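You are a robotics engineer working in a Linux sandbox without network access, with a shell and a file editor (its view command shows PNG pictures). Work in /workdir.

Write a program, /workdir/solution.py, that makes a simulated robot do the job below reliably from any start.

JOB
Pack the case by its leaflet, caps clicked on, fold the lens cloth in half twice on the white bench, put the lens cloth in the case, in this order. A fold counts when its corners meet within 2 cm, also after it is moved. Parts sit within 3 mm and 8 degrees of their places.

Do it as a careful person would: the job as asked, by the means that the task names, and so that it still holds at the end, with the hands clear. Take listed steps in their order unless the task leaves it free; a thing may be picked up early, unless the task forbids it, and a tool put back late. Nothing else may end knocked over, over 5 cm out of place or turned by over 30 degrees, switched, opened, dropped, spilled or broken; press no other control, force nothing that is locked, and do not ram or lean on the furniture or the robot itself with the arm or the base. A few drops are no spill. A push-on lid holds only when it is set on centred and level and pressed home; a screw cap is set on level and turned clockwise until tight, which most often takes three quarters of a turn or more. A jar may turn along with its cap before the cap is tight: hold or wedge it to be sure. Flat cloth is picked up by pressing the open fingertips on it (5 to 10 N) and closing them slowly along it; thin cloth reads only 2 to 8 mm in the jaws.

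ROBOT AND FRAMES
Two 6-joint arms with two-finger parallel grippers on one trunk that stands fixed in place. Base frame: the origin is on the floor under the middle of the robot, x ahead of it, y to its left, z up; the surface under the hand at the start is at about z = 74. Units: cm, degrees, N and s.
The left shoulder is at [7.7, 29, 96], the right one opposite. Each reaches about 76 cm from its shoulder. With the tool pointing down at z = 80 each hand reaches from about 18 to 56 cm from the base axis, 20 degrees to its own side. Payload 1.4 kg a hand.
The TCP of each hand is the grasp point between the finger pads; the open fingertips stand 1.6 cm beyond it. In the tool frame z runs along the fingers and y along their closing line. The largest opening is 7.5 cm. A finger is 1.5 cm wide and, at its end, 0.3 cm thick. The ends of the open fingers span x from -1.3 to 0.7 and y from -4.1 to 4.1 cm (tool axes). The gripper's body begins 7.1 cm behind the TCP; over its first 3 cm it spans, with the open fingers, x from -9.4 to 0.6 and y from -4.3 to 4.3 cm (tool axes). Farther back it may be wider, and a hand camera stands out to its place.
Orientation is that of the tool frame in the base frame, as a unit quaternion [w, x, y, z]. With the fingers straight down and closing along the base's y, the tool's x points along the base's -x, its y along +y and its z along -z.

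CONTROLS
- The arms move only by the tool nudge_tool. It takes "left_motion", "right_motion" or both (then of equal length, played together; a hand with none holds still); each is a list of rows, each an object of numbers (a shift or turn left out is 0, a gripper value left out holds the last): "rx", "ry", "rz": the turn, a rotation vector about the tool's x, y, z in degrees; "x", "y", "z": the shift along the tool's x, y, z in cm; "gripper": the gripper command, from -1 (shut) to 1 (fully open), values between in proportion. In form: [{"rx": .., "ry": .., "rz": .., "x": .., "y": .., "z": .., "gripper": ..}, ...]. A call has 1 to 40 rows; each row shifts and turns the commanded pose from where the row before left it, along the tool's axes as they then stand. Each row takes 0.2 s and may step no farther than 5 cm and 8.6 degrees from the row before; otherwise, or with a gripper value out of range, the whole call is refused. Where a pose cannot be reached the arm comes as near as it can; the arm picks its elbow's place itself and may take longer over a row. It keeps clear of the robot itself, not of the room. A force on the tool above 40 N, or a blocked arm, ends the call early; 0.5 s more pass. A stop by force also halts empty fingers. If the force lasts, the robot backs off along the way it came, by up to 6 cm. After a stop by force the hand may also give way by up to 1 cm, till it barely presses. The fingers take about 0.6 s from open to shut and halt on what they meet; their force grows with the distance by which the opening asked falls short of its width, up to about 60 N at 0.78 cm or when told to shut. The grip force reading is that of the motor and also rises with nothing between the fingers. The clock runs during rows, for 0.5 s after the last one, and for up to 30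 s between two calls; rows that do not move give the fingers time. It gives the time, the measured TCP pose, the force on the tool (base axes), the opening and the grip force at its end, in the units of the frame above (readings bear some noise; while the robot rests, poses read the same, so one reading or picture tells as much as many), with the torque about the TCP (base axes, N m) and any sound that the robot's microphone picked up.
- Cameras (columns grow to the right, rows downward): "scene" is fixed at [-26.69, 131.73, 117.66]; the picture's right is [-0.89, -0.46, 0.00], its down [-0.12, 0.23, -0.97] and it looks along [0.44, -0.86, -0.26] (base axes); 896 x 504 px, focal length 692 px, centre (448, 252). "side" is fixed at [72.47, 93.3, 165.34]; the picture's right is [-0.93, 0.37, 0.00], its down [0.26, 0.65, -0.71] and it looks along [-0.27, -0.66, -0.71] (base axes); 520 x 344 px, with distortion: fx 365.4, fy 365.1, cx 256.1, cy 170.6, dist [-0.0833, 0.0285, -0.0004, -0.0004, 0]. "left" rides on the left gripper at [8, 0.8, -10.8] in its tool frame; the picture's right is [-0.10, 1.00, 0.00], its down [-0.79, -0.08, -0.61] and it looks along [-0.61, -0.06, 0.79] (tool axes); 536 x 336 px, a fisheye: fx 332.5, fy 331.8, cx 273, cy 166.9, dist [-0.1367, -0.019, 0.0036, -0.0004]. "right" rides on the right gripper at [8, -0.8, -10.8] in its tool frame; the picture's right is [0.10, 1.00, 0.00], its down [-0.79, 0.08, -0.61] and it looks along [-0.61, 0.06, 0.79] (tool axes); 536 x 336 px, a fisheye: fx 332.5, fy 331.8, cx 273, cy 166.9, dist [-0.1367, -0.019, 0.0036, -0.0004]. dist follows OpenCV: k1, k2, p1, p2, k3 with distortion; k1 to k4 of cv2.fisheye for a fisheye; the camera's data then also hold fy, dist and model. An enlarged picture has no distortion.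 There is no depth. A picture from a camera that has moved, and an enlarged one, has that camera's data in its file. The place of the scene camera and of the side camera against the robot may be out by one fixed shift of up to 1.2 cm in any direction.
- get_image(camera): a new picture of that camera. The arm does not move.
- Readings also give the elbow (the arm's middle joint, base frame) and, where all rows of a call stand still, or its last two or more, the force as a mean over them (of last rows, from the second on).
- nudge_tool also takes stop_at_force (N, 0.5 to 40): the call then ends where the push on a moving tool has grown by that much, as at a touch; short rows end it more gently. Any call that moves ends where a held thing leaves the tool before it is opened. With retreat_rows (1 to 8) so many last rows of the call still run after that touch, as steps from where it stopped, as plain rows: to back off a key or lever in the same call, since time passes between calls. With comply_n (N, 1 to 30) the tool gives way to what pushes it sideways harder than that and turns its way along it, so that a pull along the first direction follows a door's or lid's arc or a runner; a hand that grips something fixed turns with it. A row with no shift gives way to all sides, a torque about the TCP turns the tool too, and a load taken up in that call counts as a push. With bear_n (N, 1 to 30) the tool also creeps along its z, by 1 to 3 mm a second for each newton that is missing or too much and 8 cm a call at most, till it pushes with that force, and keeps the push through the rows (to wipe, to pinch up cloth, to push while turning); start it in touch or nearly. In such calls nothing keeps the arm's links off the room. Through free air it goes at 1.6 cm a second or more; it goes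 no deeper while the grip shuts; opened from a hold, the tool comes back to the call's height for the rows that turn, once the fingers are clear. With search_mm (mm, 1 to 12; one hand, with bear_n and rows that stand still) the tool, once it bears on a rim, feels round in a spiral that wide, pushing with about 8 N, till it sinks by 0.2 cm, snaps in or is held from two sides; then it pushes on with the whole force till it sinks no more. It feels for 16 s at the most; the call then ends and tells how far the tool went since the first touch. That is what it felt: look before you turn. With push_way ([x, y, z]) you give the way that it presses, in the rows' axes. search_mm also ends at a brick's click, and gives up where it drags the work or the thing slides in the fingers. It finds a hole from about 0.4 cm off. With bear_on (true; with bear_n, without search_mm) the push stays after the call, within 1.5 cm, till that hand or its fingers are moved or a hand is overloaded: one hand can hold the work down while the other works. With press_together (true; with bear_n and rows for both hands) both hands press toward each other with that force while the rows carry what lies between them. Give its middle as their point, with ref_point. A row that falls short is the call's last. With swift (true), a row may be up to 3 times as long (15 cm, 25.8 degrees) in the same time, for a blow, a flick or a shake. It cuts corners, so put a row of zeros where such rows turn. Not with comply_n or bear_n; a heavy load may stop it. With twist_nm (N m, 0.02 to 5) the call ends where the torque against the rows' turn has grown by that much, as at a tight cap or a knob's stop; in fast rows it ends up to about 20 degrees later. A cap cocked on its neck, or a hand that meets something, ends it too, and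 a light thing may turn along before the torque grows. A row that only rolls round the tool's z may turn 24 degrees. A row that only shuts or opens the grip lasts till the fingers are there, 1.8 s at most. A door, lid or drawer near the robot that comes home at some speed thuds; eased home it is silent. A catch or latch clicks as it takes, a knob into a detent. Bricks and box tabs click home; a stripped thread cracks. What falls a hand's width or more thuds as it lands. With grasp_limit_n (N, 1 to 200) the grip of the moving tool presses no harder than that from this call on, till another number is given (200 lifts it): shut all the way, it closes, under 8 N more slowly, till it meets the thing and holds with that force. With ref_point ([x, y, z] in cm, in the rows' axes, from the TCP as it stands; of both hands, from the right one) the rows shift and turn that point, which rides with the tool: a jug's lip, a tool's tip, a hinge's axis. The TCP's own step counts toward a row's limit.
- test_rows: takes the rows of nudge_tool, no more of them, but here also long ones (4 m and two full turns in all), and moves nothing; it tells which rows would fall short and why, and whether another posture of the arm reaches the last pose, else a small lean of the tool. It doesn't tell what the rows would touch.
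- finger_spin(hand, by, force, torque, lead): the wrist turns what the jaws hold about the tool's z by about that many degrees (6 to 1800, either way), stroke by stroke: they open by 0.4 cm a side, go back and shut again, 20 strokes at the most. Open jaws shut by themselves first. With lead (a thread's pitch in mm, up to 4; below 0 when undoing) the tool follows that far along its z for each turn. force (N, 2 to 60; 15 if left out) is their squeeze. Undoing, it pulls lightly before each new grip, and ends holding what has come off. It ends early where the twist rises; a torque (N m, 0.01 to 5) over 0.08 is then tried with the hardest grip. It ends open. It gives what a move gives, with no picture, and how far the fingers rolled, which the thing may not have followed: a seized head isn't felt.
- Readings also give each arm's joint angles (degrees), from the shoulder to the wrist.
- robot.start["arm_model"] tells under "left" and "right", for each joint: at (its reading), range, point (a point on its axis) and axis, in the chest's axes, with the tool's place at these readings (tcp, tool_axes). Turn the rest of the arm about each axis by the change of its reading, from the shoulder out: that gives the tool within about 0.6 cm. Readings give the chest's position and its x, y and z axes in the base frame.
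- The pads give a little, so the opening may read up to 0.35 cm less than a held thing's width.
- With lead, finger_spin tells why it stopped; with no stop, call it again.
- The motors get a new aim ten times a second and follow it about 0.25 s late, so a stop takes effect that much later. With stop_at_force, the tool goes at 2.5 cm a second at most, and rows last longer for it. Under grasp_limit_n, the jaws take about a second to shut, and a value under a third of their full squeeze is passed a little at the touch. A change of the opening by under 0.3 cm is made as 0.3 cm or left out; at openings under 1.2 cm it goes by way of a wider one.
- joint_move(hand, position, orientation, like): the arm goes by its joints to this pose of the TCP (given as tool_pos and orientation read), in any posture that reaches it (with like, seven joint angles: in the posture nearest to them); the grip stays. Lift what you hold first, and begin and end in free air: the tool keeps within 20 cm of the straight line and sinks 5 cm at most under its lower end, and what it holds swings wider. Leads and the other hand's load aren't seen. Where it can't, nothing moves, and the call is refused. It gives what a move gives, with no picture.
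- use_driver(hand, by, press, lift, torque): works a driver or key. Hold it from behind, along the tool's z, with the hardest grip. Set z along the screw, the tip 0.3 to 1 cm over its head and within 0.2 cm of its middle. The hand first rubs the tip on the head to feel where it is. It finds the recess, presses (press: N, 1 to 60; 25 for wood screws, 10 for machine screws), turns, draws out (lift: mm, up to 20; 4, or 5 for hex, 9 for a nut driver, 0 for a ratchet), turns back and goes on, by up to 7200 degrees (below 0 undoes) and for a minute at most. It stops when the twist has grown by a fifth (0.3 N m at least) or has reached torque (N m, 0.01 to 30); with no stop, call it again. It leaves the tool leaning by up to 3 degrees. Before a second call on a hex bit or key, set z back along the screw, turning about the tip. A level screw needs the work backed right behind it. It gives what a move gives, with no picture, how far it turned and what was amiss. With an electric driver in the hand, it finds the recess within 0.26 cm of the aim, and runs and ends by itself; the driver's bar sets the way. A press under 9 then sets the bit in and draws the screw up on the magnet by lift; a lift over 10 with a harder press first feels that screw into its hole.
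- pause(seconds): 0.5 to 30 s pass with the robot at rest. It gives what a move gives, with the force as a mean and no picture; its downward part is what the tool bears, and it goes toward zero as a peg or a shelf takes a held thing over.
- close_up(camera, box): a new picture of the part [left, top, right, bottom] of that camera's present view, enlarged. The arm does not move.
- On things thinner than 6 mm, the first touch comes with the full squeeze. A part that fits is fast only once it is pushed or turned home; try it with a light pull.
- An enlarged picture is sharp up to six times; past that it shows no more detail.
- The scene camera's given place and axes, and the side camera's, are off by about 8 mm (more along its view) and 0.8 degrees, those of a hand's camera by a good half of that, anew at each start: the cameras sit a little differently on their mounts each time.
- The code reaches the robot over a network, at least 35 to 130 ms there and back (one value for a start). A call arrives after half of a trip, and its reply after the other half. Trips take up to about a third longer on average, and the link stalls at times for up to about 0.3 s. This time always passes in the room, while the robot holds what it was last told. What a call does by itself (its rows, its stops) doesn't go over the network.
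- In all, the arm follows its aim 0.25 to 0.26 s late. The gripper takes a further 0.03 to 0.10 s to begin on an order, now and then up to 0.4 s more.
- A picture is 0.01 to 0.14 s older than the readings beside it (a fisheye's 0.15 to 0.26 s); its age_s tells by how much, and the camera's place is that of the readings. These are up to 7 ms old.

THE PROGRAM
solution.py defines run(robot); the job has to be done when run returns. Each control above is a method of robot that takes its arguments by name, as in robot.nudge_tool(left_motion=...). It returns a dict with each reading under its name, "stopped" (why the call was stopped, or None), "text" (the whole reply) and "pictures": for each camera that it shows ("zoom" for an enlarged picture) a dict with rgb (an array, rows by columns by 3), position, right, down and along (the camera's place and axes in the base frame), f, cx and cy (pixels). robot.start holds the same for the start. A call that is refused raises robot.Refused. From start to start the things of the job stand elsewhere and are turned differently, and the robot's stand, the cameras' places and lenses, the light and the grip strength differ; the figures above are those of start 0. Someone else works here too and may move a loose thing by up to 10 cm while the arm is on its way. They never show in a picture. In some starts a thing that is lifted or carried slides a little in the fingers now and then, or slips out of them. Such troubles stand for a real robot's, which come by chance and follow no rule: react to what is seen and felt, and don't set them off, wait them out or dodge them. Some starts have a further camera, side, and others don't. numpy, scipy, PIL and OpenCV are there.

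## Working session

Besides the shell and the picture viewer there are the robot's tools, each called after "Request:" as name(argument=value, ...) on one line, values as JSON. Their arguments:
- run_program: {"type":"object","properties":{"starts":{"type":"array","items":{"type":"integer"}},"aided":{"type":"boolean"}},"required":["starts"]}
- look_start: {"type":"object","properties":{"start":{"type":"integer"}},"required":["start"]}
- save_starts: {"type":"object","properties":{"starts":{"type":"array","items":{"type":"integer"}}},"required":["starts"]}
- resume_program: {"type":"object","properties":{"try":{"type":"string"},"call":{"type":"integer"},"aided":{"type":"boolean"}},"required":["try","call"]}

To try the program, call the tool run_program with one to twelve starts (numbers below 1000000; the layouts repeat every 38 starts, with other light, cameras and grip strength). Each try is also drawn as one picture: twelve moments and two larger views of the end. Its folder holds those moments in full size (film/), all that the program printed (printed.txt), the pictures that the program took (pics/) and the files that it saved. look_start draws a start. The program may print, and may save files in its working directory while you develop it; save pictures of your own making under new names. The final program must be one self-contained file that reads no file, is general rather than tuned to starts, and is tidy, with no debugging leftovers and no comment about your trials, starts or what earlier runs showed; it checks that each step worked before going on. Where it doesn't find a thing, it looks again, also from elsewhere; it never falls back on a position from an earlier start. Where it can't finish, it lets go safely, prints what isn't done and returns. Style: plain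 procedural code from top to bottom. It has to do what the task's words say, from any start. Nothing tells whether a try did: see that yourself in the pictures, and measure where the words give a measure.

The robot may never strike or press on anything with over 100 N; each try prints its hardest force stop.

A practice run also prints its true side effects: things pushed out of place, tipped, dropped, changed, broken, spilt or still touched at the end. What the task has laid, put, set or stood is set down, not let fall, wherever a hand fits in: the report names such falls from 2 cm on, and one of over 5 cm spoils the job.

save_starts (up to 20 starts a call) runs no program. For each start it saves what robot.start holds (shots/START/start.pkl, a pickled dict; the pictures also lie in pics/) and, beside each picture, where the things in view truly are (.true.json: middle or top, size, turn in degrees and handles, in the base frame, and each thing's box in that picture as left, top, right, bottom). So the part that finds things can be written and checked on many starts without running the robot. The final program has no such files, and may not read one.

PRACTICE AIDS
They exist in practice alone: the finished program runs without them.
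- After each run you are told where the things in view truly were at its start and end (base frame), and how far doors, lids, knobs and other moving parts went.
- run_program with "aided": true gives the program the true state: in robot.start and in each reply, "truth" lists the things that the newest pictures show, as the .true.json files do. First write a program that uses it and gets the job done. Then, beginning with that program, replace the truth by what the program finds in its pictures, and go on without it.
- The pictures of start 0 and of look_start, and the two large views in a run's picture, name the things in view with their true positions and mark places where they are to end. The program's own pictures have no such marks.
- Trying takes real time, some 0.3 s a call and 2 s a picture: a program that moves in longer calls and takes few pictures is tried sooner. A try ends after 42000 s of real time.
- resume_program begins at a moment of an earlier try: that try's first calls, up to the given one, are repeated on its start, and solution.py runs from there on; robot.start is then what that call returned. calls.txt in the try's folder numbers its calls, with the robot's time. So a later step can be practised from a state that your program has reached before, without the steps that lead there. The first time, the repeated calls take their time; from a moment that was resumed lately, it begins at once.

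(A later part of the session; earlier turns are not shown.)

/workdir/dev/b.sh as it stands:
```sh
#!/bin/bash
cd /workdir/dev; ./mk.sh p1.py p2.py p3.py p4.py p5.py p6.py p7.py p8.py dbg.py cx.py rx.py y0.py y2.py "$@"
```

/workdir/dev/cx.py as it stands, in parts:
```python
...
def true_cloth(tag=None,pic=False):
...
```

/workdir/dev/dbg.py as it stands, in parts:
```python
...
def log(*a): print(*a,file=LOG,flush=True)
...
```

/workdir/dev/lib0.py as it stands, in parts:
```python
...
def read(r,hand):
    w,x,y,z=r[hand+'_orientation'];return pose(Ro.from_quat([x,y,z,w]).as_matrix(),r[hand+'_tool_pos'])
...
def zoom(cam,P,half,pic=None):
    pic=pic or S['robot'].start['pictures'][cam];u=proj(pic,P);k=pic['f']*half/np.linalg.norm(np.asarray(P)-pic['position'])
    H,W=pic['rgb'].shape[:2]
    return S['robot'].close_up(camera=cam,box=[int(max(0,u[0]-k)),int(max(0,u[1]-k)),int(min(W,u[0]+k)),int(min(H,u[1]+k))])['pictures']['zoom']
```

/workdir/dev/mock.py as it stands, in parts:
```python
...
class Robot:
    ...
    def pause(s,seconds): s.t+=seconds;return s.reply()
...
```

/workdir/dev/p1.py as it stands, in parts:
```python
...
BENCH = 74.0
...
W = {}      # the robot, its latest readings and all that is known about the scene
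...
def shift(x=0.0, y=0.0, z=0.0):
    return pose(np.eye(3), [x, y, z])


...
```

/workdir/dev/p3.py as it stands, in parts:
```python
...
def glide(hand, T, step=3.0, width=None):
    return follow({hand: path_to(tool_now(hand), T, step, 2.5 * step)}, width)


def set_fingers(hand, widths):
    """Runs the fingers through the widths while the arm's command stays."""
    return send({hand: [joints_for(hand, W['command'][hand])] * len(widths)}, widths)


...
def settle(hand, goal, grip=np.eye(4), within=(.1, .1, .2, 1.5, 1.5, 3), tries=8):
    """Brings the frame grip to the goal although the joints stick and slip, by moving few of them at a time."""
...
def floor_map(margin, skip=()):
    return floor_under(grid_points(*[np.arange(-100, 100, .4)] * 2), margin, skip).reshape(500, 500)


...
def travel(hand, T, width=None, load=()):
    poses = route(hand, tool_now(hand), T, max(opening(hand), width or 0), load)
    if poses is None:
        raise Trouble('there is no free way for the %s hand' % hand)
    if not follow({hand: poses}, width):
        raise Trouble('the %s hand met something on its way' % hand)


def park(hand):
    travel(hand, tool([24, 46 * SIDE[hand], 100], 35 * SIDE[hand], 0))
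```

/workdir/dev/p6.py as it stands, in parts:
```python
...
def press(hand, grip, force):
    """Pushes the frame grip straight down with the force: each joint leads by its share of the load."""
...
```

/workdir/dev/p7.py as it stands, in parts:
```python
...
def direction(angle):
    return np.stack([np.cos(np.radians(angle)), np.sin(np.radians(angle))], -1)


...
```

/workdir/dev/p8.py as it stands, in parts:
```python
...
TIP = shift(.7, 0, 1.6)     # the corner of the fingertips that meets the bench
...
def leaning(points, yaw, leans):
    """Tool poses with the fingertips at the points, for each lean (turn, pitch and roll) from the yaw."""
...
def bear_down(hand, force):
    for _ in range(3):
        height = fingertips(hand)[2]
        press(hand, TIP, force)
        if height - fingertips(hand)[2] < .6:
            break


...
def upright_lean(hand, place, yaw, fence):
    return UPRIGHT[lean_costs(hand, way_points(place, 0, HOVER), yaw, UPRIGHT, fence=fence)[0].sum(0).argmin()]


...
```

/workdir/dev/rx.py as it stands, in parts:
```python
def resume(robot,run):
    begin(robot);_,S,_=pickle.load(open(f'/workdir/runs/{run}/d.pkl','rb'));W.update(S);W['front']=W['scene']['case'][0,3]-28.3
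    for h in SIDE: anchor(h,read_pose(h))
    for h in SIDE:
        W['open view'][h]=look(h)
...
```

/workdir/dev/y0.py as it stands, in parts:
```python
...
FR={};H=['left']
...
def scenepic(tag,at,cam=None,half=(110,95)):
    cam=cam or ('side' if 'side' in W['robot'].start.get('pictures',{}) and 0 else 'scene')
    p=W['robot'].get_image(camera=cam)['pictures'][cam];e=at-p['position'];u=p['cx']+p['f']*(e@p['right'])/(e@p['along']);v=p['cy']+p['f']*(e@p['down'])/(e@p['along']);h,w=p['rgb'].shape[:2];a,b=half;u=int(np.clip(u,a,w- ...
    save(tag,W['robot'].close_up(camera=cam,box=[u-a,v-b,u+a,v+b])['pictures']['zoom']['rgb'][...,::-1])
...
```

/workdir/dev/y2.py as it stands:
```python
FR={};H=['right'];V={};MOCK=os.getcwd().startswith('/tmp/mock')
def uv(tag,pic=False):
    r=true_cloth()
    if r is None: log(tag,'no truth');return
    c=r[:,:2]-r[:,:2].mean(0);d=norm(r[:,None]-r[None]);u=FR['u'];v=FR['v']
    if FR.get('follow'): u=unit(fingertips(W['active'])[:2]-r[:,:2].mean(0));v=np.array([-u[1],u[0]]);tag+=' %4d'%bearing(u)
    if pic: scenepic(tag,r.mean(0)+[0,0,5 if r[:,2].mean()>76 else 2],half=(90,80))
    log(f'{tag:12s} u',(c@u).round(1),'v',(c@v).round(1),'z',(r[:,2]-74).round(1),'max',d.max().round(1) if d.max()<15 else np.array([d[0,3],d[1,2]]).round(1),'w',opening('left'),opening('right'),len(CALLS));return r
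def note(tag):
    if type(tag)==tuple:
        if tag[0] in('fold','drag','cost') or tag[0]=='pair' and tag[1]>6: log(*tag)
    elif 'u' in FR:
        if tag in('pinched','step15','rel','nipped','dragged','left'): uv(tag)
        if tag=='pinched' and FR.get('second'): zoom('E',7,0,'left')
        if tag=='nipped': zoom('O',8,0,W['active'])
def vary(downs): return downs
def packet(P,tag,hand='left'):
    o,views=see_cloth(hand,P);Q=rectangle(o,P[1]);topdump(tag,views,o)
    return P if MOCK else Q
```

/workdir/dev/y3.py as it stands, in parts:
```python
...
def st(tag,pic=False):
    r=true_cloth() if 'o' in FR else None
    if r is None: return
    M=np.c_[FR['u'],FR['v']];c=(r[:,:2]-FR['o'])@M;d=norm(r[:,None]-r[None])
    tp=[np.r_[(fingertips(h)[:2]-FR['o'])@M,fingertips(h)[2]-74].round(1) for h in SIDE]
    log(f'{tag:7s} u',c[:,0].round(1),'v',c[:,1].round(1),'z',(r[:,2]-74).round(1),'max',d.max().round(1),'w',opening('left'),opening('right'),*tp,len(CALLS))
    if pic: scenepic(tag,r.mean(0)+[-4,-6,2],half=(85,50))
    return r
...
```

```bash
cd /workdir/dev; cat p6.py; grep -E "shut2|laid2|stroked2|rel2" ../runs/071_start258/log.txt ../runs/071_start233/log.txt | cut -d: -f2- | cut -c1-260
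```

```text
IN_FINGERS = np.array([.3, .2, .3, 1.5, 5, .001])


def upright(T, yaw):
    return pose(rot([0, 0, yaw]), T[:3, 3])


def see_part(views, name, guess, spread, reaches=(.8, .5, .3, .15, .1)):
    """The part's pose in the views, or None if they do not show it near the guess."""
    T, share, count, _ = fit(views, name, guess, spread, reaches)
    return T if share > .45 and count > 15 else None


def look_at(hand, name):
    """A picture and a close look at a part."""
    view = look(hand)
    return [view, close_look(view, apply(W['scene'][name], [0, 0, height_of(name) / 2 - .5]), height_of(name) / 2 + 3)]


def find_again(names):
    """Seeks parts that are not where they were: first near there, then all over the bench."""
    middle = W['scene'][names[0]][:3, 3] if names[0] in W['scene'] else None
    views = []
    for places in ([bench_places(middle, 13)] if middle is not None else []) + [bench_places()]:
        targets = places[::37] + [0, 0, 2]
        need = np.ones(len(targets))
        for _ in range(3 if len(places) < 5000 else 6):
            hand, T, worth = best_view(SIDE, targets, need)
            use(hand)
            travel(hand, T, FULL_OPEN)
            views.append(look(hand))
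            align(views[-1])
            need = need * (1 - .8 * worth)
            find_parts(views, names, places)
            if all(name in W['scene'] for name in names):
                return
    raise Trouble('the %s is not to be found' % ' and the '.join(n for n in names if n not in W['scene']))


def holds(hand, name):
    return -.9 < opening(hand) - 2 * HOLD[name][0] < .7


def pick(hand, name, hold, yaw):
    """Takes a standing part. Gives its pose in the tool frame, or None if it was not where it had been."""
    width, planned = 2 * HOLD[name][0] + 2, W['scene'][name]
    back = np.clip((height_of(name) + 2.8 - hold[2, 3]) / -hold[2, 2], 4, 9)
    above = upright(planned, yaw) @ hold @ shift(z=-back)
    cloud = apply(above, hand_points(width))
    travel(hand, shift(z=max(0, (floor_under(cloud, 1.2) + 1.2 - cloud[:, 2]).max())) @ above, width)
    for rise, spread in ((1.0, .8), (0, .3)):
        seen = see_part(look_at(hand, name), name, W['scene'][name], [spread, spread, .15, .001, .001, .001])
        if seen is None or norm(seen[:3, 3] - planned[:3, 3]) > 1.5:
            return None
        W['scene'][name] = seen
        T = shift(z=rise) @ upright(seen, yaw) @ hold
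        if rise:
            travel(hand, T)
        else:
            glide(hand, T, .5)
        settle(hand, T, within=(.3, .3, .3, 3, 3, 5) if rise else (.12, .12, .12, 1.2, 1.2, 5))
    grip = inv(tool_now(hand)) @ upright(seen, yaw)
    grip[1, 3] = 0
    W['squeeze'][hand] = HOLD[name][2]
    set_fingers(hand, [0, 0])
    if holds(hand, name):
        glide(hand, shift(z=1.2) @ tool_now(hand), .4)
    if holds(hand, name):
        W['scene'][name] = tool_now(hand) @ grip
        views = look_at(hand, name)
        seen = see_part(views, name, W['scene'][name], IN_FINGERS, (.5, .3, .15, .1))
        return grip if seen is None else inv(views[0]['tool']) @ seen
    return None


def see_held(hand, name, grip, goal_from):
    """The held part's pose in the tool frame and its goal, both as the hand's camera sees them now."""
    W['scene'][name] = tool_now(hand) @ grip
    views, scene = look_at(hand, name), dict(W['scene'])
    held, share, _, _ = fit(views, name, scene[name], IN_FINGERS / 8, (.15, .1))
    if share < .75:
        slid, better, _, _ = fit(views, name, scene[name], IN_FINGERS * [1, .3, 2, .3, 1, 1], (1, .6, .3, .15, .1))
        if better > share + .1:
            held, share = slid, better
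    if share < .4:
        raise Trouble('the %s is not seen in the fingers' % name)
    W['scene'][name] = scene[name] = held
    case, share, _, _ = fit(views, 'case', scene['case'], SAME_CASE, (.8, .4, .2, .15))
    if share > .4:
        W['scene'] = {n: T if n == name else case @ inv(scene['case']) @ T for n, T in scene.items()}
    if name in CAP:
        base = CAP[name][0]
        seen = see_part(views, base, W['scene'][base], [.08, .08, .05, 1.5, 1.5, .001], (.4, .2, .15))
        W['scene'][base] = W['scene'][base] if seen is None else seen
    goal, W['scene'] = goal_from(name), scene
    return inv(views[0]['tool']) @ held, goal


def rise_over(hand, grip, goal):
    return (tool_now(hand) @ grip)[2, 3] - goal[2, 3]


def press(hand, grip, force):
    """Pushes the frame grip straight down with the force: each joint leads by its share of the load."""
    now = tool_now(hand)
    lever = np.degrees(jacobian(hand, joints_for(hand, now), shift(*(now @ grip)[:3, 3]))[2]) / 100
    lead = -force * lever / STIFFNESS
    start, end = joints_for(hand, W['command'][hand]), read_joints(hand) + W['sag'][hand] + lead + SLACK * np.tanh(lead)
    return send({hand: [start + (end - start) * k for k in (.34, .67, 1, 1)]})


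def insert(hand, name, grip, yaw):
    """Sets the held part into its pocket or onto its neck. Gives the grip and the goal as last seen."""
    entry = CAP[name][2] - CAP[name][1] if name in CAP else FOAM_TOP - CASE_FLOOR
    over = height_of(CAP[name][0]) - CAP[name][1] if name in CAP else entry
    travel(hand, shift(z=over + 1.2) @ upright(goal_of(name), yaw) @ inv(grip), load=(name, apply(grip, part_points(name))))
    for aside in ((0, 0), (0, 0), (.25, 0), (-.25, 0), (0, .25), (0, -.25), (.45, 0), (-.45, 0)):
        for rise in (entry + .45, entry + .3):
            grip, goal = see_held(hand, name, grip, goal_of)
            goal = upright(goal, yaw) @ shift(*aside)
            if rise_over(hand, grip, goal) > rise + .5:
                settle(hand, shift(z=over + .7) @ goal, grip, (.2, .2, .5, 2, 2, 6), 3)
                glide(hand, shift(z=rise) @ goal @ inv(grip), .5)
            settle(hand, shift(z=rise) @ goal, grip, (.07, .07, .2, 1.5, 1.5, 6))
        glide(hand, shift(z=-.3) @ goal @ inv(grip), .3)
        if name in CAP or rise_over(hand, grip, goal) < entry - .6:
            return grip, goal
        glide(hand, shift(z=entry + .6) @ goal @ inv(grip), .5)
    raise Trouble('the %s does not go in' % name)


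def click_on(hand, name, grip, goal):
    """Presses a held cap harder and harder till it snaps on."""
    W['squeeze'][hand] = 35
    set_fingers(hand, [0])
    see_held(hand, name, grip, goal_of)
    for force in range(4, 33, 4):
        if 'snap' in W['heard'] or not press(hand, grip, force):
            break
    press(hand, grip, 0)
    see_held(hand, name, grip, goal_of)
    return 'snap' in W['heard']


def let_go(hand, name):
    """Opens the fingers a little and lifts them off the part."""
    set_fingers(hand, [2 * HOLD[name][0] + .9] * 2)
    W['squeeze'][hand] = 200
    T = tool_now(hand)
    glide(hand, T @ shift(z=-np.clip((W['scene'][name][2, 3] + height_of(name) + 2.5 - T[2, 3]) / -T[2, 2], 4, 8)), 1)


def set_down(hand, name, grip, place):
    """Stands the held part on the bench."""
    travel(hand, shift(z=1.2) @ place @ inv(grip), load=(name, apply(grip, part_points(name))))
    grip, _ = see_held(hand, name, grip, lambda _: place)
    settle(hand, shift(z=.6) @ place, grip, (.5, .5, .3, 1.2, 1.2, 8))
    glide(hand, shift(z=-.3) @ place @ inv(grip), .3)
    W['scene'][name] = shift(*(tool_now(hand) @ grip)[:2, 3], BENCH)
    let_go(hand, name)


def pack(name):
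    for attempt in range(6):
        goal = goal_of(name)
        hand, hold, yaw, end_yaw, end = plan_move(name, goal)
        use(hand)
        grip = pick(hand, name, hold, yaw)
        if grip is None:
            let_go(hand, name)
            find_again([name])
            continue
        if end is not goal:
            set_down(hand, name, grip, upright(end, end_yaw))
            continue
        W['heard'] = ''
        grip, goal = insert(hand, name, grip, end_yaw)
        if name in CAP:
            click_on(hand, name, grip, goal)
        W['scene'][name] = goal_of(name)
        let_go(hand, name)
        look_at(hand, name)
        return
shut2   u [28.2  3.2  3.2 27.9] v [-0.2 -0.4 -0.3 -0.3] z [0.2 0.4 0.  0.1] max 25.0 w 0.29 0.51 [ 2.8 -1.6 -0.1] [  3.  -13.    0.4] 87
laid2   u [15.1 11.6 11.5 14.8] v [1.  0.9 1.1 0.9] z [0.2 1.6 1.2 0.1] max 3.8 w 0.26 0.26 [11.3 -0.2  0.8] [ 11.8 -11.3   1.2] 98
stroked2 u [15.2 14.1 14.  14.8] v [1.1 1.8 2.  1. ] z [0.2 1.5 1.5 0.1] max 2.0 w 3.04 3.01 [15.  -0.2  0.6] [ 15.7 -11.5   0.6] 99
stroked2 u [15.1 14.9 14.5 14.8] v [1.2 1.9 2.1 1. ] z [0.1 0.3 0.3 0. ] max 1.2 w 3.04 3.01 [15.3 -0.3 -0.2] [ 16.  -11.3   0.5] 100
stroked2 u [15.1 14.6 14.1 14.8] v [1.2 1.9 2.2 1.1] z [0.2 1.2 1.4 0.1] max 1.9 w 3.04 3.01 [15.3 -0.3  0.7] [ 15.9 -11.4   0.7] 101
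stroked2 u [15.1 14.6 14.  14.8] v [1.2 1.9 2.2 1.1] z [0.2 1.2 1.5 0.1] max 2.0 w 3.04 3.01 [16.5 -0.2  1.1] [ 17.4 -11.5   1.1] 102
rel2    u [15.1 14.6 14.  14.8] v [1.2 1.9 2.2 1.1] z [0.2 1.2 1.5 0.1] max 2.0 w 3.04 3.01 [16.7  0.8  6.7] [ 17.6 -12.5   6.5] 103
shut2   u [28.2  3.   2.9 27.9] v [ 0.8 -0.5 -0.5 -0.3] z [0.2 0.8 0.1 0.1] max 25.4 w 0.16 1.0 [ 2.3 -1.  -0.2] [  2.9 -11.1   0.2] 102
laid2   u [17.1 12.6  3.8 17.4] v [ 3.6  2.9 -9.1  0.6] z [0.1 1.7 1.5 0.1] max 18.5 w 0.16 1.01 [12.1  2.3  0.6] [13.1 -7.3  0.9] 113
stroked2 u [17.5 15.3  7.2 18.1] v [  4.3   3.9 -10.1   1.3] z [0.1 0.2 1.4 0.1] max 17.7 w 2.92 3.01 [16.2  2.5  0.5] [17.2 -7.2  0.8] 114
stroked2 u [17.4 15.3  9.3 18.1] v [ 4.3  4.2 -9.3  1.4] z [0.1 0.2 0.8 0.1] max 15.8 w 2.93 3.0 [16.1  2.4 -0.3] [17.3 -7.   0.5] 115
stroked2 u [17.5 15.3  9.3 18.2] v [ 4.2  4.1 -9.5  1.3] z [0.1 0.4 0.6 0.1] max 15.9 w 2.92 3.0 [16.   2.4  0.3] [17.4 -7.2  0.8] 116
stroked2 u [17.5 15.3  9.3 18.2] v [ 4.3  4.1 -9.5  1.3] z [0.1 0.4 0.6 0.1] max 16.0 w 2.92 3.01 [17.6  2.4  1. ] [18.8 -7.7  0.9] 117
rel2    u [17.5 15.3  9.3 18.2] v [ 4.3  4.1 -9.4  1.3] z [0.1 0.4 0.6 0.1] max 15.9 w 2.92 3.01 [17.8  3.   6.2] [19.1 -8.8  6. ] 118
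```

```bash
cd /workdir/dev; cat zv.py last.sh mk.sh; ls ../runs/071_start258 ../runs/071_start258/pics | head -30 | tr '\n' ' '; cat > x30.py <<'E'


def at(u,v): return np.r_[FR['o']+u*FR['u']+v*FR['v'],BENCH]
def pose_at(hand,u,v,yaw):
    return leaning(at(u,v),yaw,upright_lean(hand,at(u,v)[:2],yaw,(0,np.inf)))[0]
def push(hand,u,v,yaw,F,w=0):
    T=pose_at(hand,u,v,yaw);travel(hand,shift(z=3.5)@T,w);glide(hand,shift(z=-.2)@T,.6);bear_down(hand,F);st(f'on {u},{v}');press(hand,TIP,0);glide(hand,shift(z=3.5)@T,1);st('  off')
def run(robot):
    resume(robot,'071_start258');W['floor']=floor_map(1.5);W['active']='left'
    c=true_cloth()[:,:2];FR.update(u=direction(10),v=direction(100),o=c[0])
    try:
        st('begin');scenepic('a',at(-4,-6),half=(50,30))
        for i in range(2): robot.pause(seconds=30);st('pause')
        push('left',-.6,-12.5,-80,20)
        push('left',-.6,-9,-80,20)
        push('left',-.6,-6,-80,20)
        push('left',-.6,-3,-80,20)
        push('left',-.6,0,-80,20)
        park('left');st('end');scenepic('b',at(-4,-6),half=(50,30))
    except Exception: log(traceback.format_exc())
E
./b.sh y3.py x30.py; grep -E "^o " ../runs/071_start258/log.txt
```

```text
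"""python3 dev/zv.py H pattern... : rows of z*.png, one or more per run"""
import sys,glob,cv2,numpy as np
H=int(sys.argv[1]);rows=[]
for pat in sys.argv[2:]:
    run,_,sel=pat.partition(':');fs=sorted(glob.glob(f'/workdir/runs/{run}/z*.png'));fs=[fs[int(i)] for i in sel.split(',')] if sel else fs
    rows.append([])
    for f in fs:
        im=cv2.imread(f);im=cv2.resize(im,None,fx=H/im.shape[0],fy=H/im.shape[0],interpolation=cv2.INTER_AREA)
        cv2.putText(im,f.split('/')[-1][:-4],(3,12),0,.45,(0,0,255),1)
        if sum(i.shape[1] for i in rows[-1])+im.shape[1]>1900: rows.append([])
        rows[-1].append(im)
w=max(sum(i.shape[1] for i in r) for r in rows if r)
cv2.imwrite('/workdir/v/a.png',np.vstack([np.pad(np.hstack(r),((0,0),(0,w-sum(i.shape[1] for i in r)),(0,0))) for r in rows if r]))
#!/bin/bash
cd /workdir; r=$(ls runs | tail -1); grep -v -e '   fit' -e settle runs/$r/log.txt | cut -c1-200; python3 dev/zv.py ${1:-220} $r
#!/bin/bash
cd /workdir/dev; cat "$@" > /workdir/solution.py; python3 -m py_compile /workdir/solution.py
../runs/071_start258: calls.txt d.pkl film film.png log.txt pics printed.txt solution.py z00_strip.png z01_rel2.png  ../runs/071_start258/pics: 000_left.json 000_left.png 000_right.json 000_right.png 000_scene.json 000_scene.png 000_side.json 000_side.png 006_right.json 006_right.png 008_right.json 008_right.png 011_right.json 011_right.png 013_right.json 013_right.png 016_right.json o [30.2 17.4] 7.150290180307574
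```

Request:
resume_program(try="071_start258", call=118, aided=true)

```text
start 258: the program ran to its end; ended at 339 s after 51 calls; force stops 0; side effects: none; picture: runs/072_start258/film.png
truly, at the start (base frame, cm): polish tin middle [40.2, -47.1, 75.6], turned -83.0 degrees; eye loupe middle [38.0, -30.1, 75.8], turned 155.0 degrees; lens brush middle [36.6, -22.4, 77.8], turned -58.0 degrees; dust blower middle [31.2, -43.0, 78.6], turned -77.0 degrees; swab tube middle [24.5, -21.0, 77.5], turned 141.0 degrees; lens cleaner middle [35.8, -13.5, 78.1], turned 143.0 degrees; cleaner cap middle [41.7, -3.5, 75.3], turned -29.0 degrees; swab cap middle [30.8, -3.3, 74.7], turned 1.0 degrees; polish cap middle [30.8, -22.9, 74.6], turned -96.0 degrees; lens cloth middle [46.5, 15.8, 74.0], its own corners [[27.8, 24.5, 74.1], [37.6, -1.7, 74.1], [64.3, 7.4, 74.1], [54.6, 33.8, 74.1]], 100% lying open; white bench top [59.0, -6.5, 74.0], turned -90.0 degrees; case top [53.0, -30.9, 74.5], turned -90.0 degrees; blue case middle [53.0, -24.5, 75.2], turned -90.0 degrees
truly, at the end (base frame, cm): polish tin middle [40.2, -47.1, 75.6], turned -83.0 degrees; eye loupe middle [38.0, -30.1, 75.8], turned 155.0 degrees; lens brush middle [36.6, -22.4, 77.8], turned -58.0 degrees; dust blower middle [31.2, -43.0, 78.6], turned -77.0 degrees; swab tube middle [24.5, -21.0, 77.5], turned 141.0 degrees; lens cleaner middle [35.8, -13.5, 78.1], turned 143.0 degrees; cleaner cap middle [41.7, -3.5, 75.3], turned -29.0 degrees; swab cap middle [30.8, -3.3, 74.7], turned 1.0 degrees; polish cap middle [30.8, -22.9, 74.6], turned -96.0 degrees; lens cloth middle [39.9, 12.8, 74.5], its own corners [[45.0, 20.5, 74.2], [44.4, 21.1, 75.0],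 [44.0, 21.1, 75.4], [44.8, 20.3, 74.1]], 28% lying open; white bench top [59.0, -6.5, 74.0], turned -90.0 degrees; case top [53.0, -30.9, 74.5], turned -90.0 degrees; spot lens middle [37.5, 76.5, 74.5], turned -90.0 degrees; lamp hood middle [47.5, 73.0, 76.8], turned -90.0 degrees
```

```bash
cd /workdir; dev/last.sh 450
```

```text
begin   u [ 0.  -0.5 -1.  -0.2] v [ 0.   0.7  1.  -0.2] z [0.2 1.2 1.5 0.1] max 2.0 w 3.04 3.01 [ 1.6 -0.5  6.7] [-32.5 -61.5  24. ] 4
pause   u [ 0.  -0.5 -1.  -0.2] v [ 0.   0.7  1.  -0.2] z [0.2 1.2 1.5 0.1] max 2.0 w 3.04 3.01 [ 1.6 -0.5  6.7] [-32.5 -61.5  24. ] 4
pause   u [ 0.  -0.5 -1.  -0.2] v [ 0.   0.7  1.  -0.2] z [0.2 1.2 1.5 0.1] max 2.0 w 3.04 3.01 [ 1.6 -0.5  6.7] [-32.5 -61.5  24. ] 4
on -0.6,-12.5 u [ 0.  -0.5 -0.9 -0.2] v [ 0.   0.7  0.8 -0.2] z [0.2 1.2 1.5 0.1] max 1.8 w 0.0 3.01 [ -0.9 -12.4  -0.5] [-32.6 -61.5  24. ] 7
  off   u [ 0.  -0.5 -0.9 -0.2] v [ 0.   0.7  0.8 -0.2] z [0.2 1.2 1.5 0.1] max 1.8 w 0.0 3.01 [ -0.8 -12.3   3.1] [-32.6 -61.5  24. ] 9
on -0.6,-9 u [ 0.  -0.4 -0.6 -0.2] v [ 0.   0.7  0.5 -0.2] z [0.2 1.1 1.3 0.1] max 1.4 w 0.0 3.01 [-0.8 -9.  -0.5] [-32.6 -61.5  24. ] 12
  off   u [ 0.  -0.4 -0.8 -0.2] v [ 0.   0.7  0.6 -0.2] z [0.2 1.1 1.5 0.1] max 1.7 w 0.0 3.01 [-0.7 -8.9  3.2] [-32.6 -61.5  24. ] 14
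on -0.6,-6 u [ 0.  -0.4 -0.5 -0.2] v [ 0.   0.7  0.6 -0.2] z [0.2 1.1 1.2 0.1] max 1.4 w 0.0 3.01 [-0.9 -5.9 -0.5] [-32.6 -61.5  24. ] 17
  off   u [ 0.  -0.5 -0.8 -0.2] v [ 0.   0.7  0.6 -0.2] z [0.2 1.2 1.5 0.1] max 1.7 w 0.0 3.01 [-0.8 -5.9  3.3] [-32.6 -61.5  24. ] 19
on -0.6,-3 u [ 0.  -0.2 -0.6 -0.2] v [ 0.   0.6  0.6 -0.2] z [0.1 0.7 0.8 0. ] max 1.2 w 0.0 3.01 [-1.  -2.8 -0.5] [-32.6 -61.5  24. ] 22
  off   u [ 0.  -0.5 -0.8 -0.2] v [ 0.   0.7  0.6 -0.2] z [0.2 1.2 1.4 0.1] max 1.6 w 0.0 3.01 [-0.8 -2.9  3.3] [-32.6 -61.5  24. ] 24
on -0.6,0 u [ 0.  -0.5 -1.  -0.3] v [ 0.   0.8  0.8 -0.1] z [0.  0.  1.3 0. ] max 1.8 w 0.0 3.01 [-0.9  0.1 -0.5] [-32.6 -61.5  24. ] 27
  off   u [ 0.  -0.5 -0.9 -0.2] v [ 0.   0.7  0.8 -0.2] z [0.2 1.  1.4 0.1] max 1.7 w 0.0 3.01 [-0.8  0.1  3.3] [-32.6 -61.5  24. ] 29
end     u [ 0.  -0.5 -0.9 -0.2] v [ 0.   0.7  0.8 -0.2] z [0.2 1.  1.4 0.1] max 1.7 w 0.0 3.01 [-16.8  28.4  24.1] [-32.6 -61.5  24. ] 30
```

View /workdir/v/a.png

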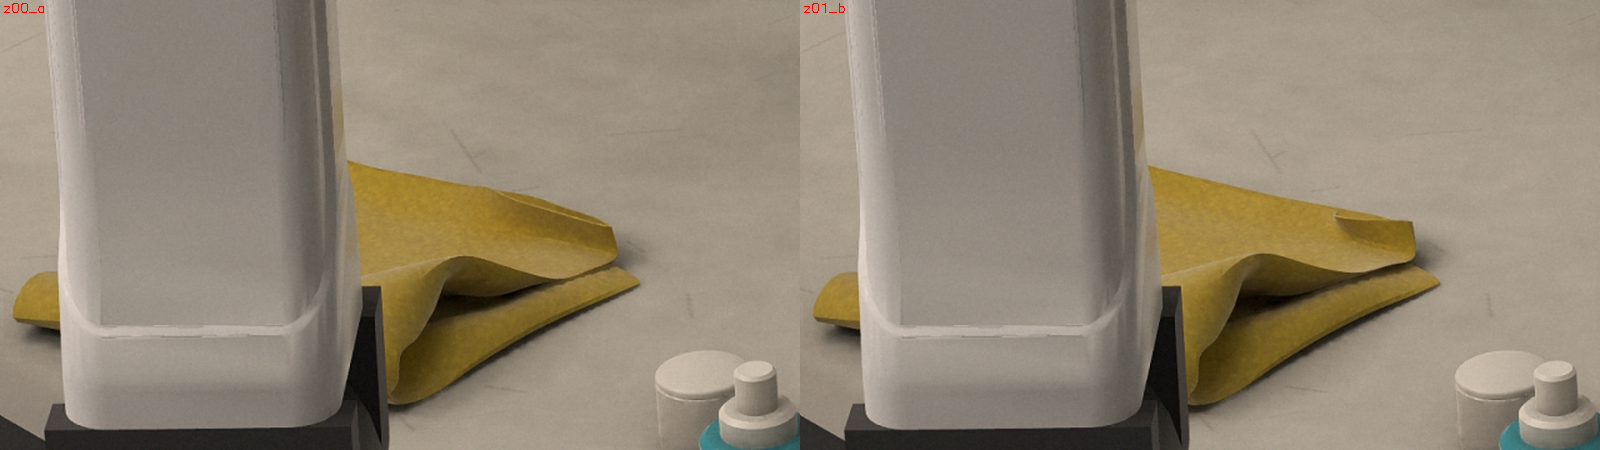

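```bash
cd /workdir/dev; cat > x30.py <<'E'


def at(u,v): return np.r_[FR['o']+u*FR['u']+v*FR['v'],BENCH]
def pose_at(hand,u,v,yaw):
    return leaning(at(u,v),yaw,upright_lean(hand,at(u,v)[:2],yaw,(0,np.inf)))[0]
def nip(hand,u,v,yaw,F,w,w2):
    T=pose_at(hand,u,v,yaw);travel(hand,shift(z=3.5)@T,w);settle(hand,shift(z=2.2)@T,within=(.15,.15,.4,.7,.7,3));glide(hand,shift(z=-.2)@T,.6);bear_down(hand,F);st(f'on {u},{v}');zoom('on',5)
    set_fingers(hand,np.r_[np.arange(w-.35,w2,-.35),w2]);st('  nip');zoom('nip',5);press(hand,TIP,0);glide(hand,shift(z=3.5)@T,1);st('  off');zoom('off',5)
def run(robot):
    resume(robot,'071_start258');W['floor']=floor_map(1.5);W['active']='left'
    c=true_cloth()[:,:2];FR.update(u=direction(10),v=direction(100),o=c[0])
    try:
        st('begin')
        nip('left',-2.6,0,-80,8,3.4,2.3)
        nip('left',-2.6,0,-80,8,3.4,1.3)
    except Exception: log(traceback.format_exc())
E
./b.sh y3.py x30.py
```

```text
(no output)
```

Request:
resume_program(try="071_start258", call=118, aided=true)

```text
start 258: the program ran to its end; ended at 257 s after 38 calls; force stops 0; side effects: ck cloth is still touched; picture: runs/073_start258/film.png
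truly, at the start (base frame, cm): polish tin middle [40.2, -47.1, 75.6], turned -83.0 degrees; eye loupe middle [38.0, -30.1, 75.8], turned 155.0 degrees; lens brush middle [36.6, -22.4, 77.8], turned -58.0 degrees; dust blower middle [31.2, -43.0, 78.6], turned -77.0 degrees; swab tube middle [24.5, -21.0, 77.5], turned 141.0 degrees; lens cleaner middle [35.8, -13.5, 78.1], turned 143.0 degrees; cleaner cap middle [41.7, -3.5, 75.3], turned -29.0 degrees; swab cap middle [30.8, -3.3, 74.7], turned 1.0 degrees; polish cap middle [30.8, -22.9, 74.6], turned -96.0 degrees; lens cloth middle [46.5, 15.8, 74.0], its own corners [[27.8, 24.5, 74.1], [37.6, -1.7, 74.1], [64.3, 7.4, 74.1], [54.6, 33.8, 74.1]], 100% lying open; white bench top [59.0, -6.5, 74.0], turned -90.0 degrees; case top [53.0, -30.9, 74.5], turned -90.0 degrees; blue case middle [53.0, -24.5, 75.2], turned -90.0 degrees
truly, at the end (base frame, cm): polish tin middle [40.2, -47.1, 75.6], turned -83.0 degrees; eye loupe middle [38.0, -30.1, 75.8], turned 155.0 degrees; lens brush middle [36.6, -22.4, 77.8], turned -58.0 degrees; dust blower middle [31.2, -43.0, 78.6], turned -77.0 degrees; swab tube middle [24.5, -21.0, 77.5], turned 141.0 degrees; lens cleaner middle [35.8, -13.5, 78.1], turned 143.0 degrees; cleaner cap middle [41.7, -3.5, 75.3], turned -29.0 degrees; swab cap middle [30.8, -3.3, 74.7], turned 1.0 degrees; polish cap middle [30.8, -22.9, 74.6], turned -96.0 degrees; lens cloth middle [40.4, 13.4, 75.1], its own corners [[45.3, 20.4, 74.2], [44.3, 20.5, 77.2], [41.9, 20.7, 80.3], [44.9, 20.0, 74.1]], 27% lying open; white bench top [59.0, -6.5, 74.0], turned -90.0 degrees; case top [53.0, -30.9, 74.5], turned -90.0 degrees; blue case middle [53.0, -24.5, 75.2], turned -90.0 degrees
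```

```bash
cd /workdir; dev/last.sh 380
```

```text
begin   u [ 0.  -0.5 -1.  -0.2] v [ 0.   0.7  1.  -0.2] z [0.2 1.2 1.5 0.1] max 2.0 w 3.04 3.01 [ 1.6 -0.5  6.7] [-32.6 -61.5  24. ] 4
on -2.6,0 u [ 0.  -0.1 -1.  -0.2] v [ 0.   0.7  1.  -0.2] z [0.1 0.  1.4 0. ] max 2.0 w 3.46 3.01 [-2.8  0.1 -0.3] [-32.6 -61.5  24. ] 8
  nip   u [-0.4 -1.  -1.9 -0.7] v [-0.1  0.6  0.6 -0.3] z [0.1 0.  2.2 0. ] max 2.7 w 2.11 3.01 [-3.1  0.1 -0.3] [-32.6 -61.5  24. ] 11
  off   u [-0.  -0.5 -0.9 -0.2] v [-0.1  0.7  1.1 -0.3] z [0.2 0.6 1.5 0.1] max 2.1 w 2.4 3.01 [-2.7 -0.1  3.6] [-32.6 -61.5  24. ] 15
on -2.6,0 u [-0.  -0.5 -1.  -0.3] v [-0.1  0.7  1.1 -0.2] z [0.1 0.  1.6 0. ] max 2.2 w 3.39 3.01 [-2.7 -0.  -0.3] [-32.6 -61.5  24. ] 21
  nip   u [-0.1 -1.6 -3.4 -0.6] v [-0.1  0.7  1.1 -0.3] z [0.2 0.  2.5 0. ] max 4.1 w 1.22 3.01 [-3.2  0.  -0.3] [-32.6 -61.5  24. ] 24
  off   u [ 0.3 -0.7 -3.  -0.2] v [-0.2  0.1  0.7 -0.5] z [0.2 3.2 6.3 0.1] max 7.0 w 1.15 3.01 [-2.8  0.   3.3] [-32.6 -61.5  24. ] 28
```

View /workdir/v/a.png

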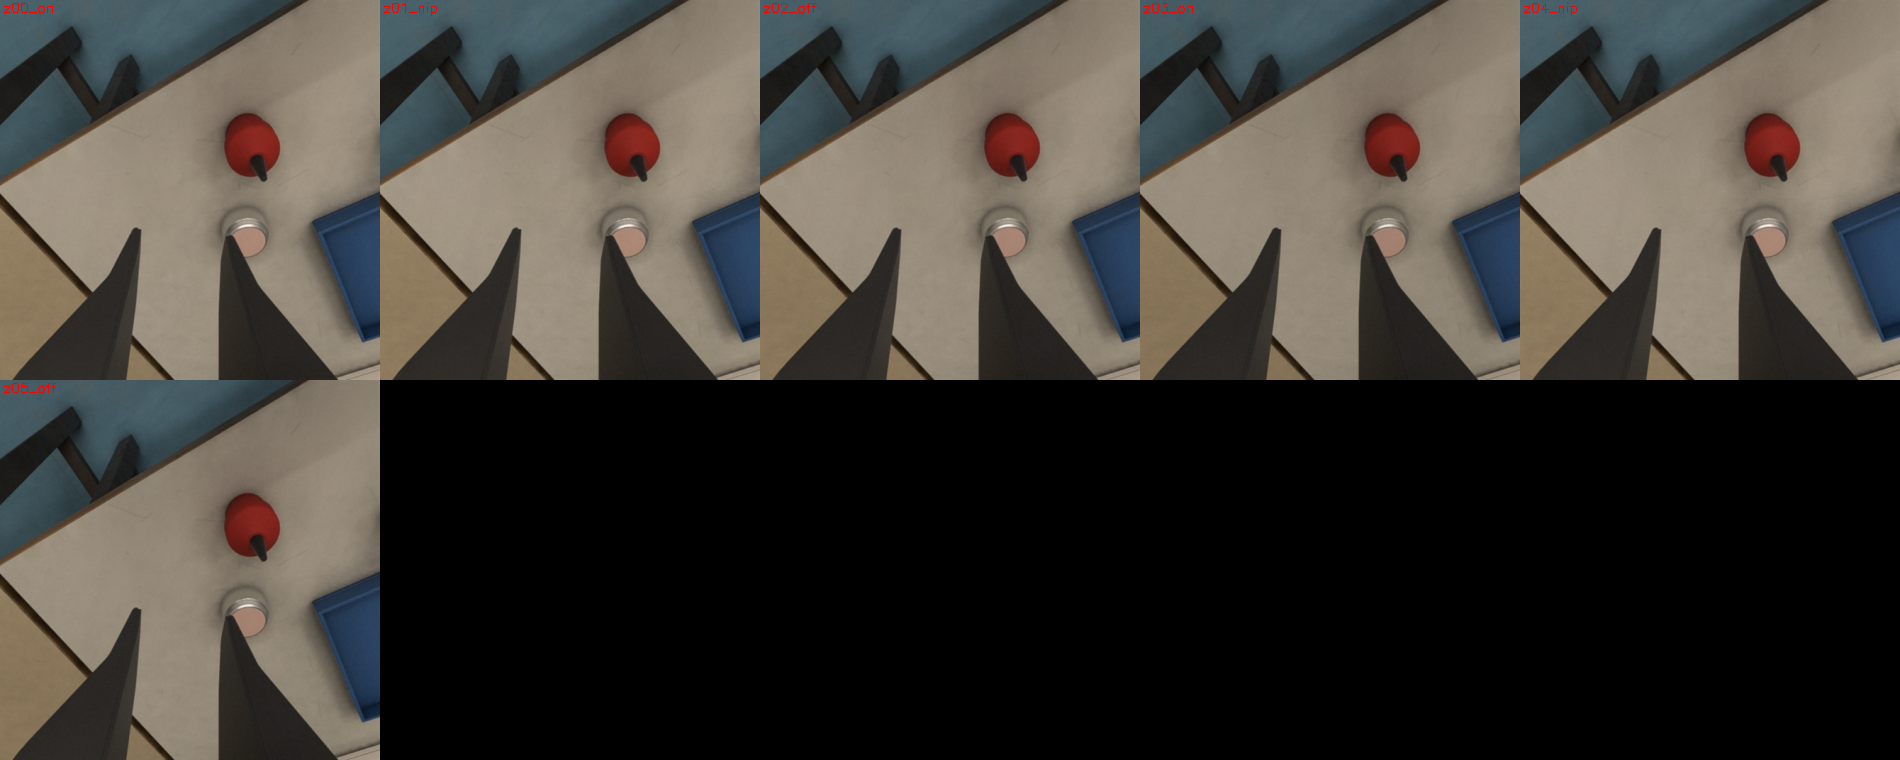

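```bash
cd /workdir; for r in runs/071_* runs/06[4-9]_* runs/070_*; do [ -f $r/log.txt ] || continue; python3 - $r <<'E'
import sys,re
t=open(sys.argv[1]+'/log.txt').read()
def g(tag):
    m=re.search(r'^'+tag+r'\s.*$',t,re.M)
    return [float(x) for x in re.findall(r'-?\d+\.?\d*',m.group(0)[len(tag):])] if m else None
a,b,c,d=g('landed2'),g('shut2'),g('way2'),g('laid2')
if a and b and c: print(sys.argv[1][5:],'land c1',a[1],a[5],'c2',a[2],a[6],'w',a[13],'tipL',a[15:18],'R',a[18:21],'| shut',b[1],b[2],'z',b[9],b[10],'w',b[13:15],'tip',b[15],'| way w',c[13:15],'z',c[9],c[10])
E
done
```

```text
071_start195 land c1 -0.2 0.3 c2 0.0 0.0 w 4.66 tipL [0.8, -1.0, -0.3] R [1.1, -11.3, 0.1] | shut 2.9 2.9 z 0.4 0.3 w [0.22, 0.44] tip 2.6 | way w [0.22, 0.44] z 11.3 11.2
071_start198 land c1 -0.0 0.2 c2 0.0 0.0 w 4.69 tipL [1.0, -1.1, -0.5] R [1.0, -12.0, -0.0] | shut 2.9 3.0 z 0.2 0.0 w [0.44, 0.44] tip 3.0 | way w [0.44, 0.44] z 10.9 10.7
071_start201 land c1 0.1 0.1 c2 0.0 0.0 w 4.7 tipL [1.7, -0.5, -0.3] R [1.6, -11.1, 0.2] | shut 2.5 2.8 z 0.2 0.0 w [0.26, 0.55] tip 3.4 | way w [0.26, 0.3] z 10.7 10.5
071_start213 land c1 -0.3 -0.1 c2 0.0 0.0 w 4.7 tipL [0.7, -2.2, -0.4] R [1.2, -12.4, 0.1] | shut 3.2 3.3 z 0.4 0.8 w [0.22, 0.3] tip 2.9 | way w [0.22, 0.26] z 10.9 11.2
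071_start220 land c1 -0.2 -0.4 c2 0.0 0.0 w 4.68 tipL [0.7, -1.8, -0.3] R [1.0, -13.3, 0.2] | shut 2.6 2.6 z 0.3 0.1 w [0.22, 0.53] tip 2.3 | way w [0.22, 0.25] z 10.9 10.6
071_start233 land c1 0.7 0.1 c2 0.0 0.0 w 4.69 tipL [0.3, -0.7, -0.4] R [0.9, -11.2, 0.1] | shut 3.0 2.9 z 0.8 0.1 w [0.16, 1.0] tip 2.3 | way w [0.16, 1.0] z 11.3 1.3
071_start236 land c1 0.4 -0.3 c2 0.0 0.0 w 4.67 tipL [1.1, -1.1, -0.3] R [1.3, -12.6, -0.0] | shut 3.1 3.1 z 0.4 0.2 w [0.26, 0.25] tip 3.0 | way w [0.25, 0.25] z 10.9 10.7
071_start239 land c1 0.7 -0.2 c2 0.0 0.0 w 4.69 tipL [1.0, -1.3, -0.1] R [1.1, -11.7, 0.4] | shut 3.1 3.1 z 2.8 0.1 w [0.21, 0.43] tip 2.8 | way w [0.21, 0.42] z 13.1 10.4
071_start251 land c1 0.7 -0.1 c2 0.0 0.0 w 4.7 tipL [0.2, -1.8, -0.5] R [1.0, -12.7, 0.0] | shut 3.2 3.2 z 1.1 0.1 w [0.25, 0.49] tip 2.3 | way w [0.25, 0.49] z 11.8 10.8
071_start258 land c1 0.6 -0.3 c2 0.0 0.0 w 4.7 tipL [0.9, -1.4, -0.2] R [1.3, -13.1, 0.3] | shut 3.2 3.2 z 0.4 0.0 w [0.29, 0.51] tip 2.8 | way w [0.26, 0.26] z 10.8 10.4
071_start270 land c1 -0.2 -0.0 c2 0.0 0.0 w 4.65 tipL [-0.2, -1.0, -0.1] R [0.2, -12.4, 0.2] | shut 3.1 3.1 z 0.6 0.1 w [0.21, 0.24] tip 2.0 | way w [0.21, 0.24] z 11.1 10.7
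071_start308 land c1 0.1 -0.1 c2 0.0 0.0 w 4.68 tipL [0.4, -1.1, -0.2] R [0.7, -12.5, 0.2] | shut 3.3 3.4 z 0.3 0.0 w [0.25, 0.25] tip 2.5 | way w [0.25, 0.25] z 10.7 10.5
066_start46 land c1 0.6 0.1 c2 0.0 0.0 w 4.95 tipL [1.6, -0.5, -0.3] R [1.7, -11.8, 0.1] | shut 3.2 3.2 z 0.3 0.1 w [0.43, 0.47] tip 3.1 | way w [0.43, 0.43] z 3.6 3.3
067_start46 land c1 0.6 0.1 c2 0.0 0.0 w 4.95 tipL [1.4, -0.6, -0.3] R [1.8, -11.7, 0.1] | shut 3.0 2.9 z 0.4 0.1 w [0.51, 0.47] tip 2.9 | way w [0.23, 0.43] z 10.4 10.0
068_start49 land c1 1.5 -0.0 c2 0.0 0.0 w 3.59 tipL [1.9, 0.1, -0.3] R [2.2, -11.6, 0.4] | shut 1.8 0.2 z 0.3 0.1 w [0.68, 0.86] tip 3.0 | way w [0.13, 0.86] z 10.2 1.7
068_start52 land c1 1.7 -0.1 c2 0.0 0.0 w 4.26 tipL [0.7, -1.1, -0.2] R [1.8, -12.9, -0.1] | shut 2.8 2.8 z 1.4 0.1 w [0.2, 0.43] tip 2.3 | way w [0.2, 0.43] z 11.2 9.8
068_start61 land c1 1.7 -0.4 c2 -0.1 -0.1 w 6.49 tipL [1.3, -1.2, -0.5] R [2.4, -13.0, 0.0] | shut 3.9 4.0 z 2.8 0.1 w [0.29, 0.97] tip 3.2 | way w [0.21, 0.97] z 13.0 10.2
068_start68 land c1 2.0 -0.2 c2 0.0 0.0 w 4.98 tipL [1.0, -0.2, -0.6] R [3.3, -11.8, 0.5] | shut 3.1 3.0 z 1.3 0.1 w [0.23, 0.43] tip 2.5 | way w [0.23, 0.3] z 11.8 10.5
069_start106 land c1 0.3 -0.6 c2 0.1 -0.2 w 6.53 tipL [2.3, -1.1, -0.0] R [2.5, -13.1, 0.4] | shut 3.7 3.9 z 0.3 0.2 w [0.84, 0.99] tip 3.7 | way w [0.82, 0.98] z 10.0 2.9
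069_start156 land c1 0.2 -0.1 c2 0.0 0.0 w 6.48 tipL [1.4, -0.4, -0.1] R [1.6, -12.5, -0.0] | shut 4.2 4.2 z 0.8 0.2 w [0.36, 0.43] tip 3.3 | way w [0.24, 0.43] z 10.9 10.2
069_start81 land c1 0.4 -0.0 c2 -0.1 -0.0 w 6.44 tipL [2.1, -0.1, -0.4] R [2.2, -12.5, 0.1] | shut 3.9 3.8 z 0.2 0.0 w [0.88, 1.0] tip 4.1 | way w [0.84, 1.0] z 10.4 2.0
069_start84 land c1 0.8 0.7 c2 0.0 0.0 w 6.49 tipL [2.0, 0.1, -0.1] R [2.6, -11.2, 0.1] | shut 4.6 3.2 z 1.0 0.1 w [0.23, 0.3] tip 4.2 | way w [0.23, 0.3] z 11.0 9.0
069_start87 land c1 0.2 -0.1 c2 0.0 0.0 w 6.45 tipL [3.3, 0.3, -0.2] R [2.9, -11.7, 0.2] | shut 4.5 4.5 z 1.1 0.1 w [0.24, 0.27] tip 5.6 | way w [0.24, 0.27] z 10.6 9.7
069_start99 land c1 0.2 -0.3 c2 0.0 0.0 w 6.47 tipL [1.9, -0.9, -0.1] R [2.3, -13.2, -0.0] | shut 4.2 4.4 z 0.2 0.0 w [0.87, 0.41] tip 3.9 | way w [0.87, 0.38] z 10.3 2.3
070_start119 land c1 0.2 -0.1 c2 0.0 0.0 w 4.64 tipL [0.7, -0.1, -0.2] R [0.9, -12.4, 0.2] | shut 2.3 2.4 z 1.2 0.1 w [0.84, 0.38] tip 2.1 | way w [0.22, 0.38] z 11.9 7.6
070_start122 land c1 0.3 0.2 c2 0.0 0.0 w 4.69 tipL [0.8, -0.3, -0.4] R [1.2, -11.5, -0.0] | shut 2.6 2.6 z 0.4 0.0 w [0.22, 0.26] tip 2.3 | way w [0.22, 0.26] z 12.1 11.7
070_start125 land c1 -0.0 -0.1 c2 0.0 0.0 w 4.69 tipL [1.2, -0.8, -0.0] R [1.3, -11.7, 0.3] | shut 2.9 2.9 z 0.9 0.6 w [0.25, 0.62] tip 2.7 | way w [0.23, 0.29] z 12.2 11.8
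070_start137 land c1 0.1 -0.1 c2 0.0 0.0 w 4.68 tipL [0.2, -1.4, -0.2] R [0.7, -13.0, 0.0] | shut 2.3 2.5 z 2.2 0.4 w [0.81, 0.25] tip 1.5 | way w [0.84, 0.25] z 13.9 12.1
070_start144 land c1 0.1 -0.3 c2 0.0 0.0 w 4.69 tipL [1.0, -0.2, -0.3] R [1.0, -12.9, 0.3] | shut 2.6 2.5 z 0.4 0.1 w [0.2, 0.28] tip 2.1 | way w [0.19, 0.28] z 12.1 11.8
070_start157 land c1 0.3 0.1 c2 0.0 0.0 w 4.69 tipL [0.8, -1.8, -0.2] R [1.1, -12.1, 0.1] | shut 2.1 2.7 z 0.7 0.0 w [0.25, 0.25] tip 2.4 | way w [0.25, 0.25] z 11.5 10.6
070_start160 land c1 0.5 -0.7 c2 0.0 0.0 w 4.64 tipL [0.6, -3.5, -0.2] R [1.2, -12.6, -0.0] | shut 2.4 2.7 z 1.9 0.0 w [0.25, 0.25] tip 2.1 | way w [0.25, 0.25] z 12.3 10.5
070_start163 land c1 0.0 0.0 c2 0.0 0.0 w 4.68 tipL [2.0, -3.0, -0.1] R [1.3, -11.6, 0.3] | shut 1.1 1.8 z 1.6 0.2 w [0.29, 0.29] tip 3.4 | way w [0.29, 0.29] z 11.4 10.7
070_start175 land c1 0.6 -0.1 c2 0.0 0.0 w 4.68 tipL [0.2, -3.8, -0.5] R [0.7, -13.2, 0.0] | shut 2.6 2.6 z 3.4 1.3 w [0.18, 0.4] tip 1.6 | way w [0.18, 0.4] z 13.9 11.8
070_start182 land c1 0.2 -0.3 c2 0.0 0.1 w 4.69 tipL [0.7, -2.2, -0.3] R [1.1, -12.9, 0.3] | shut 1.6 1.7 z 0.7 0.0 w [0.54, 0.29] tip 2.2 | way w [0.26, 0.29] z 10.9 10.1
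070_start194 land c1 0.1 0.4 c2 0.0 0.0 w 4.69 tipL [0.0, 0.1, -0.2] R [0.4, -11.1, 0.2] | shut 2.7 2.8 z 0.1 0.1 w [0.24, 0.66] tip 1.5 | way w [0.24, 0.24] z 11.7 11.7
```

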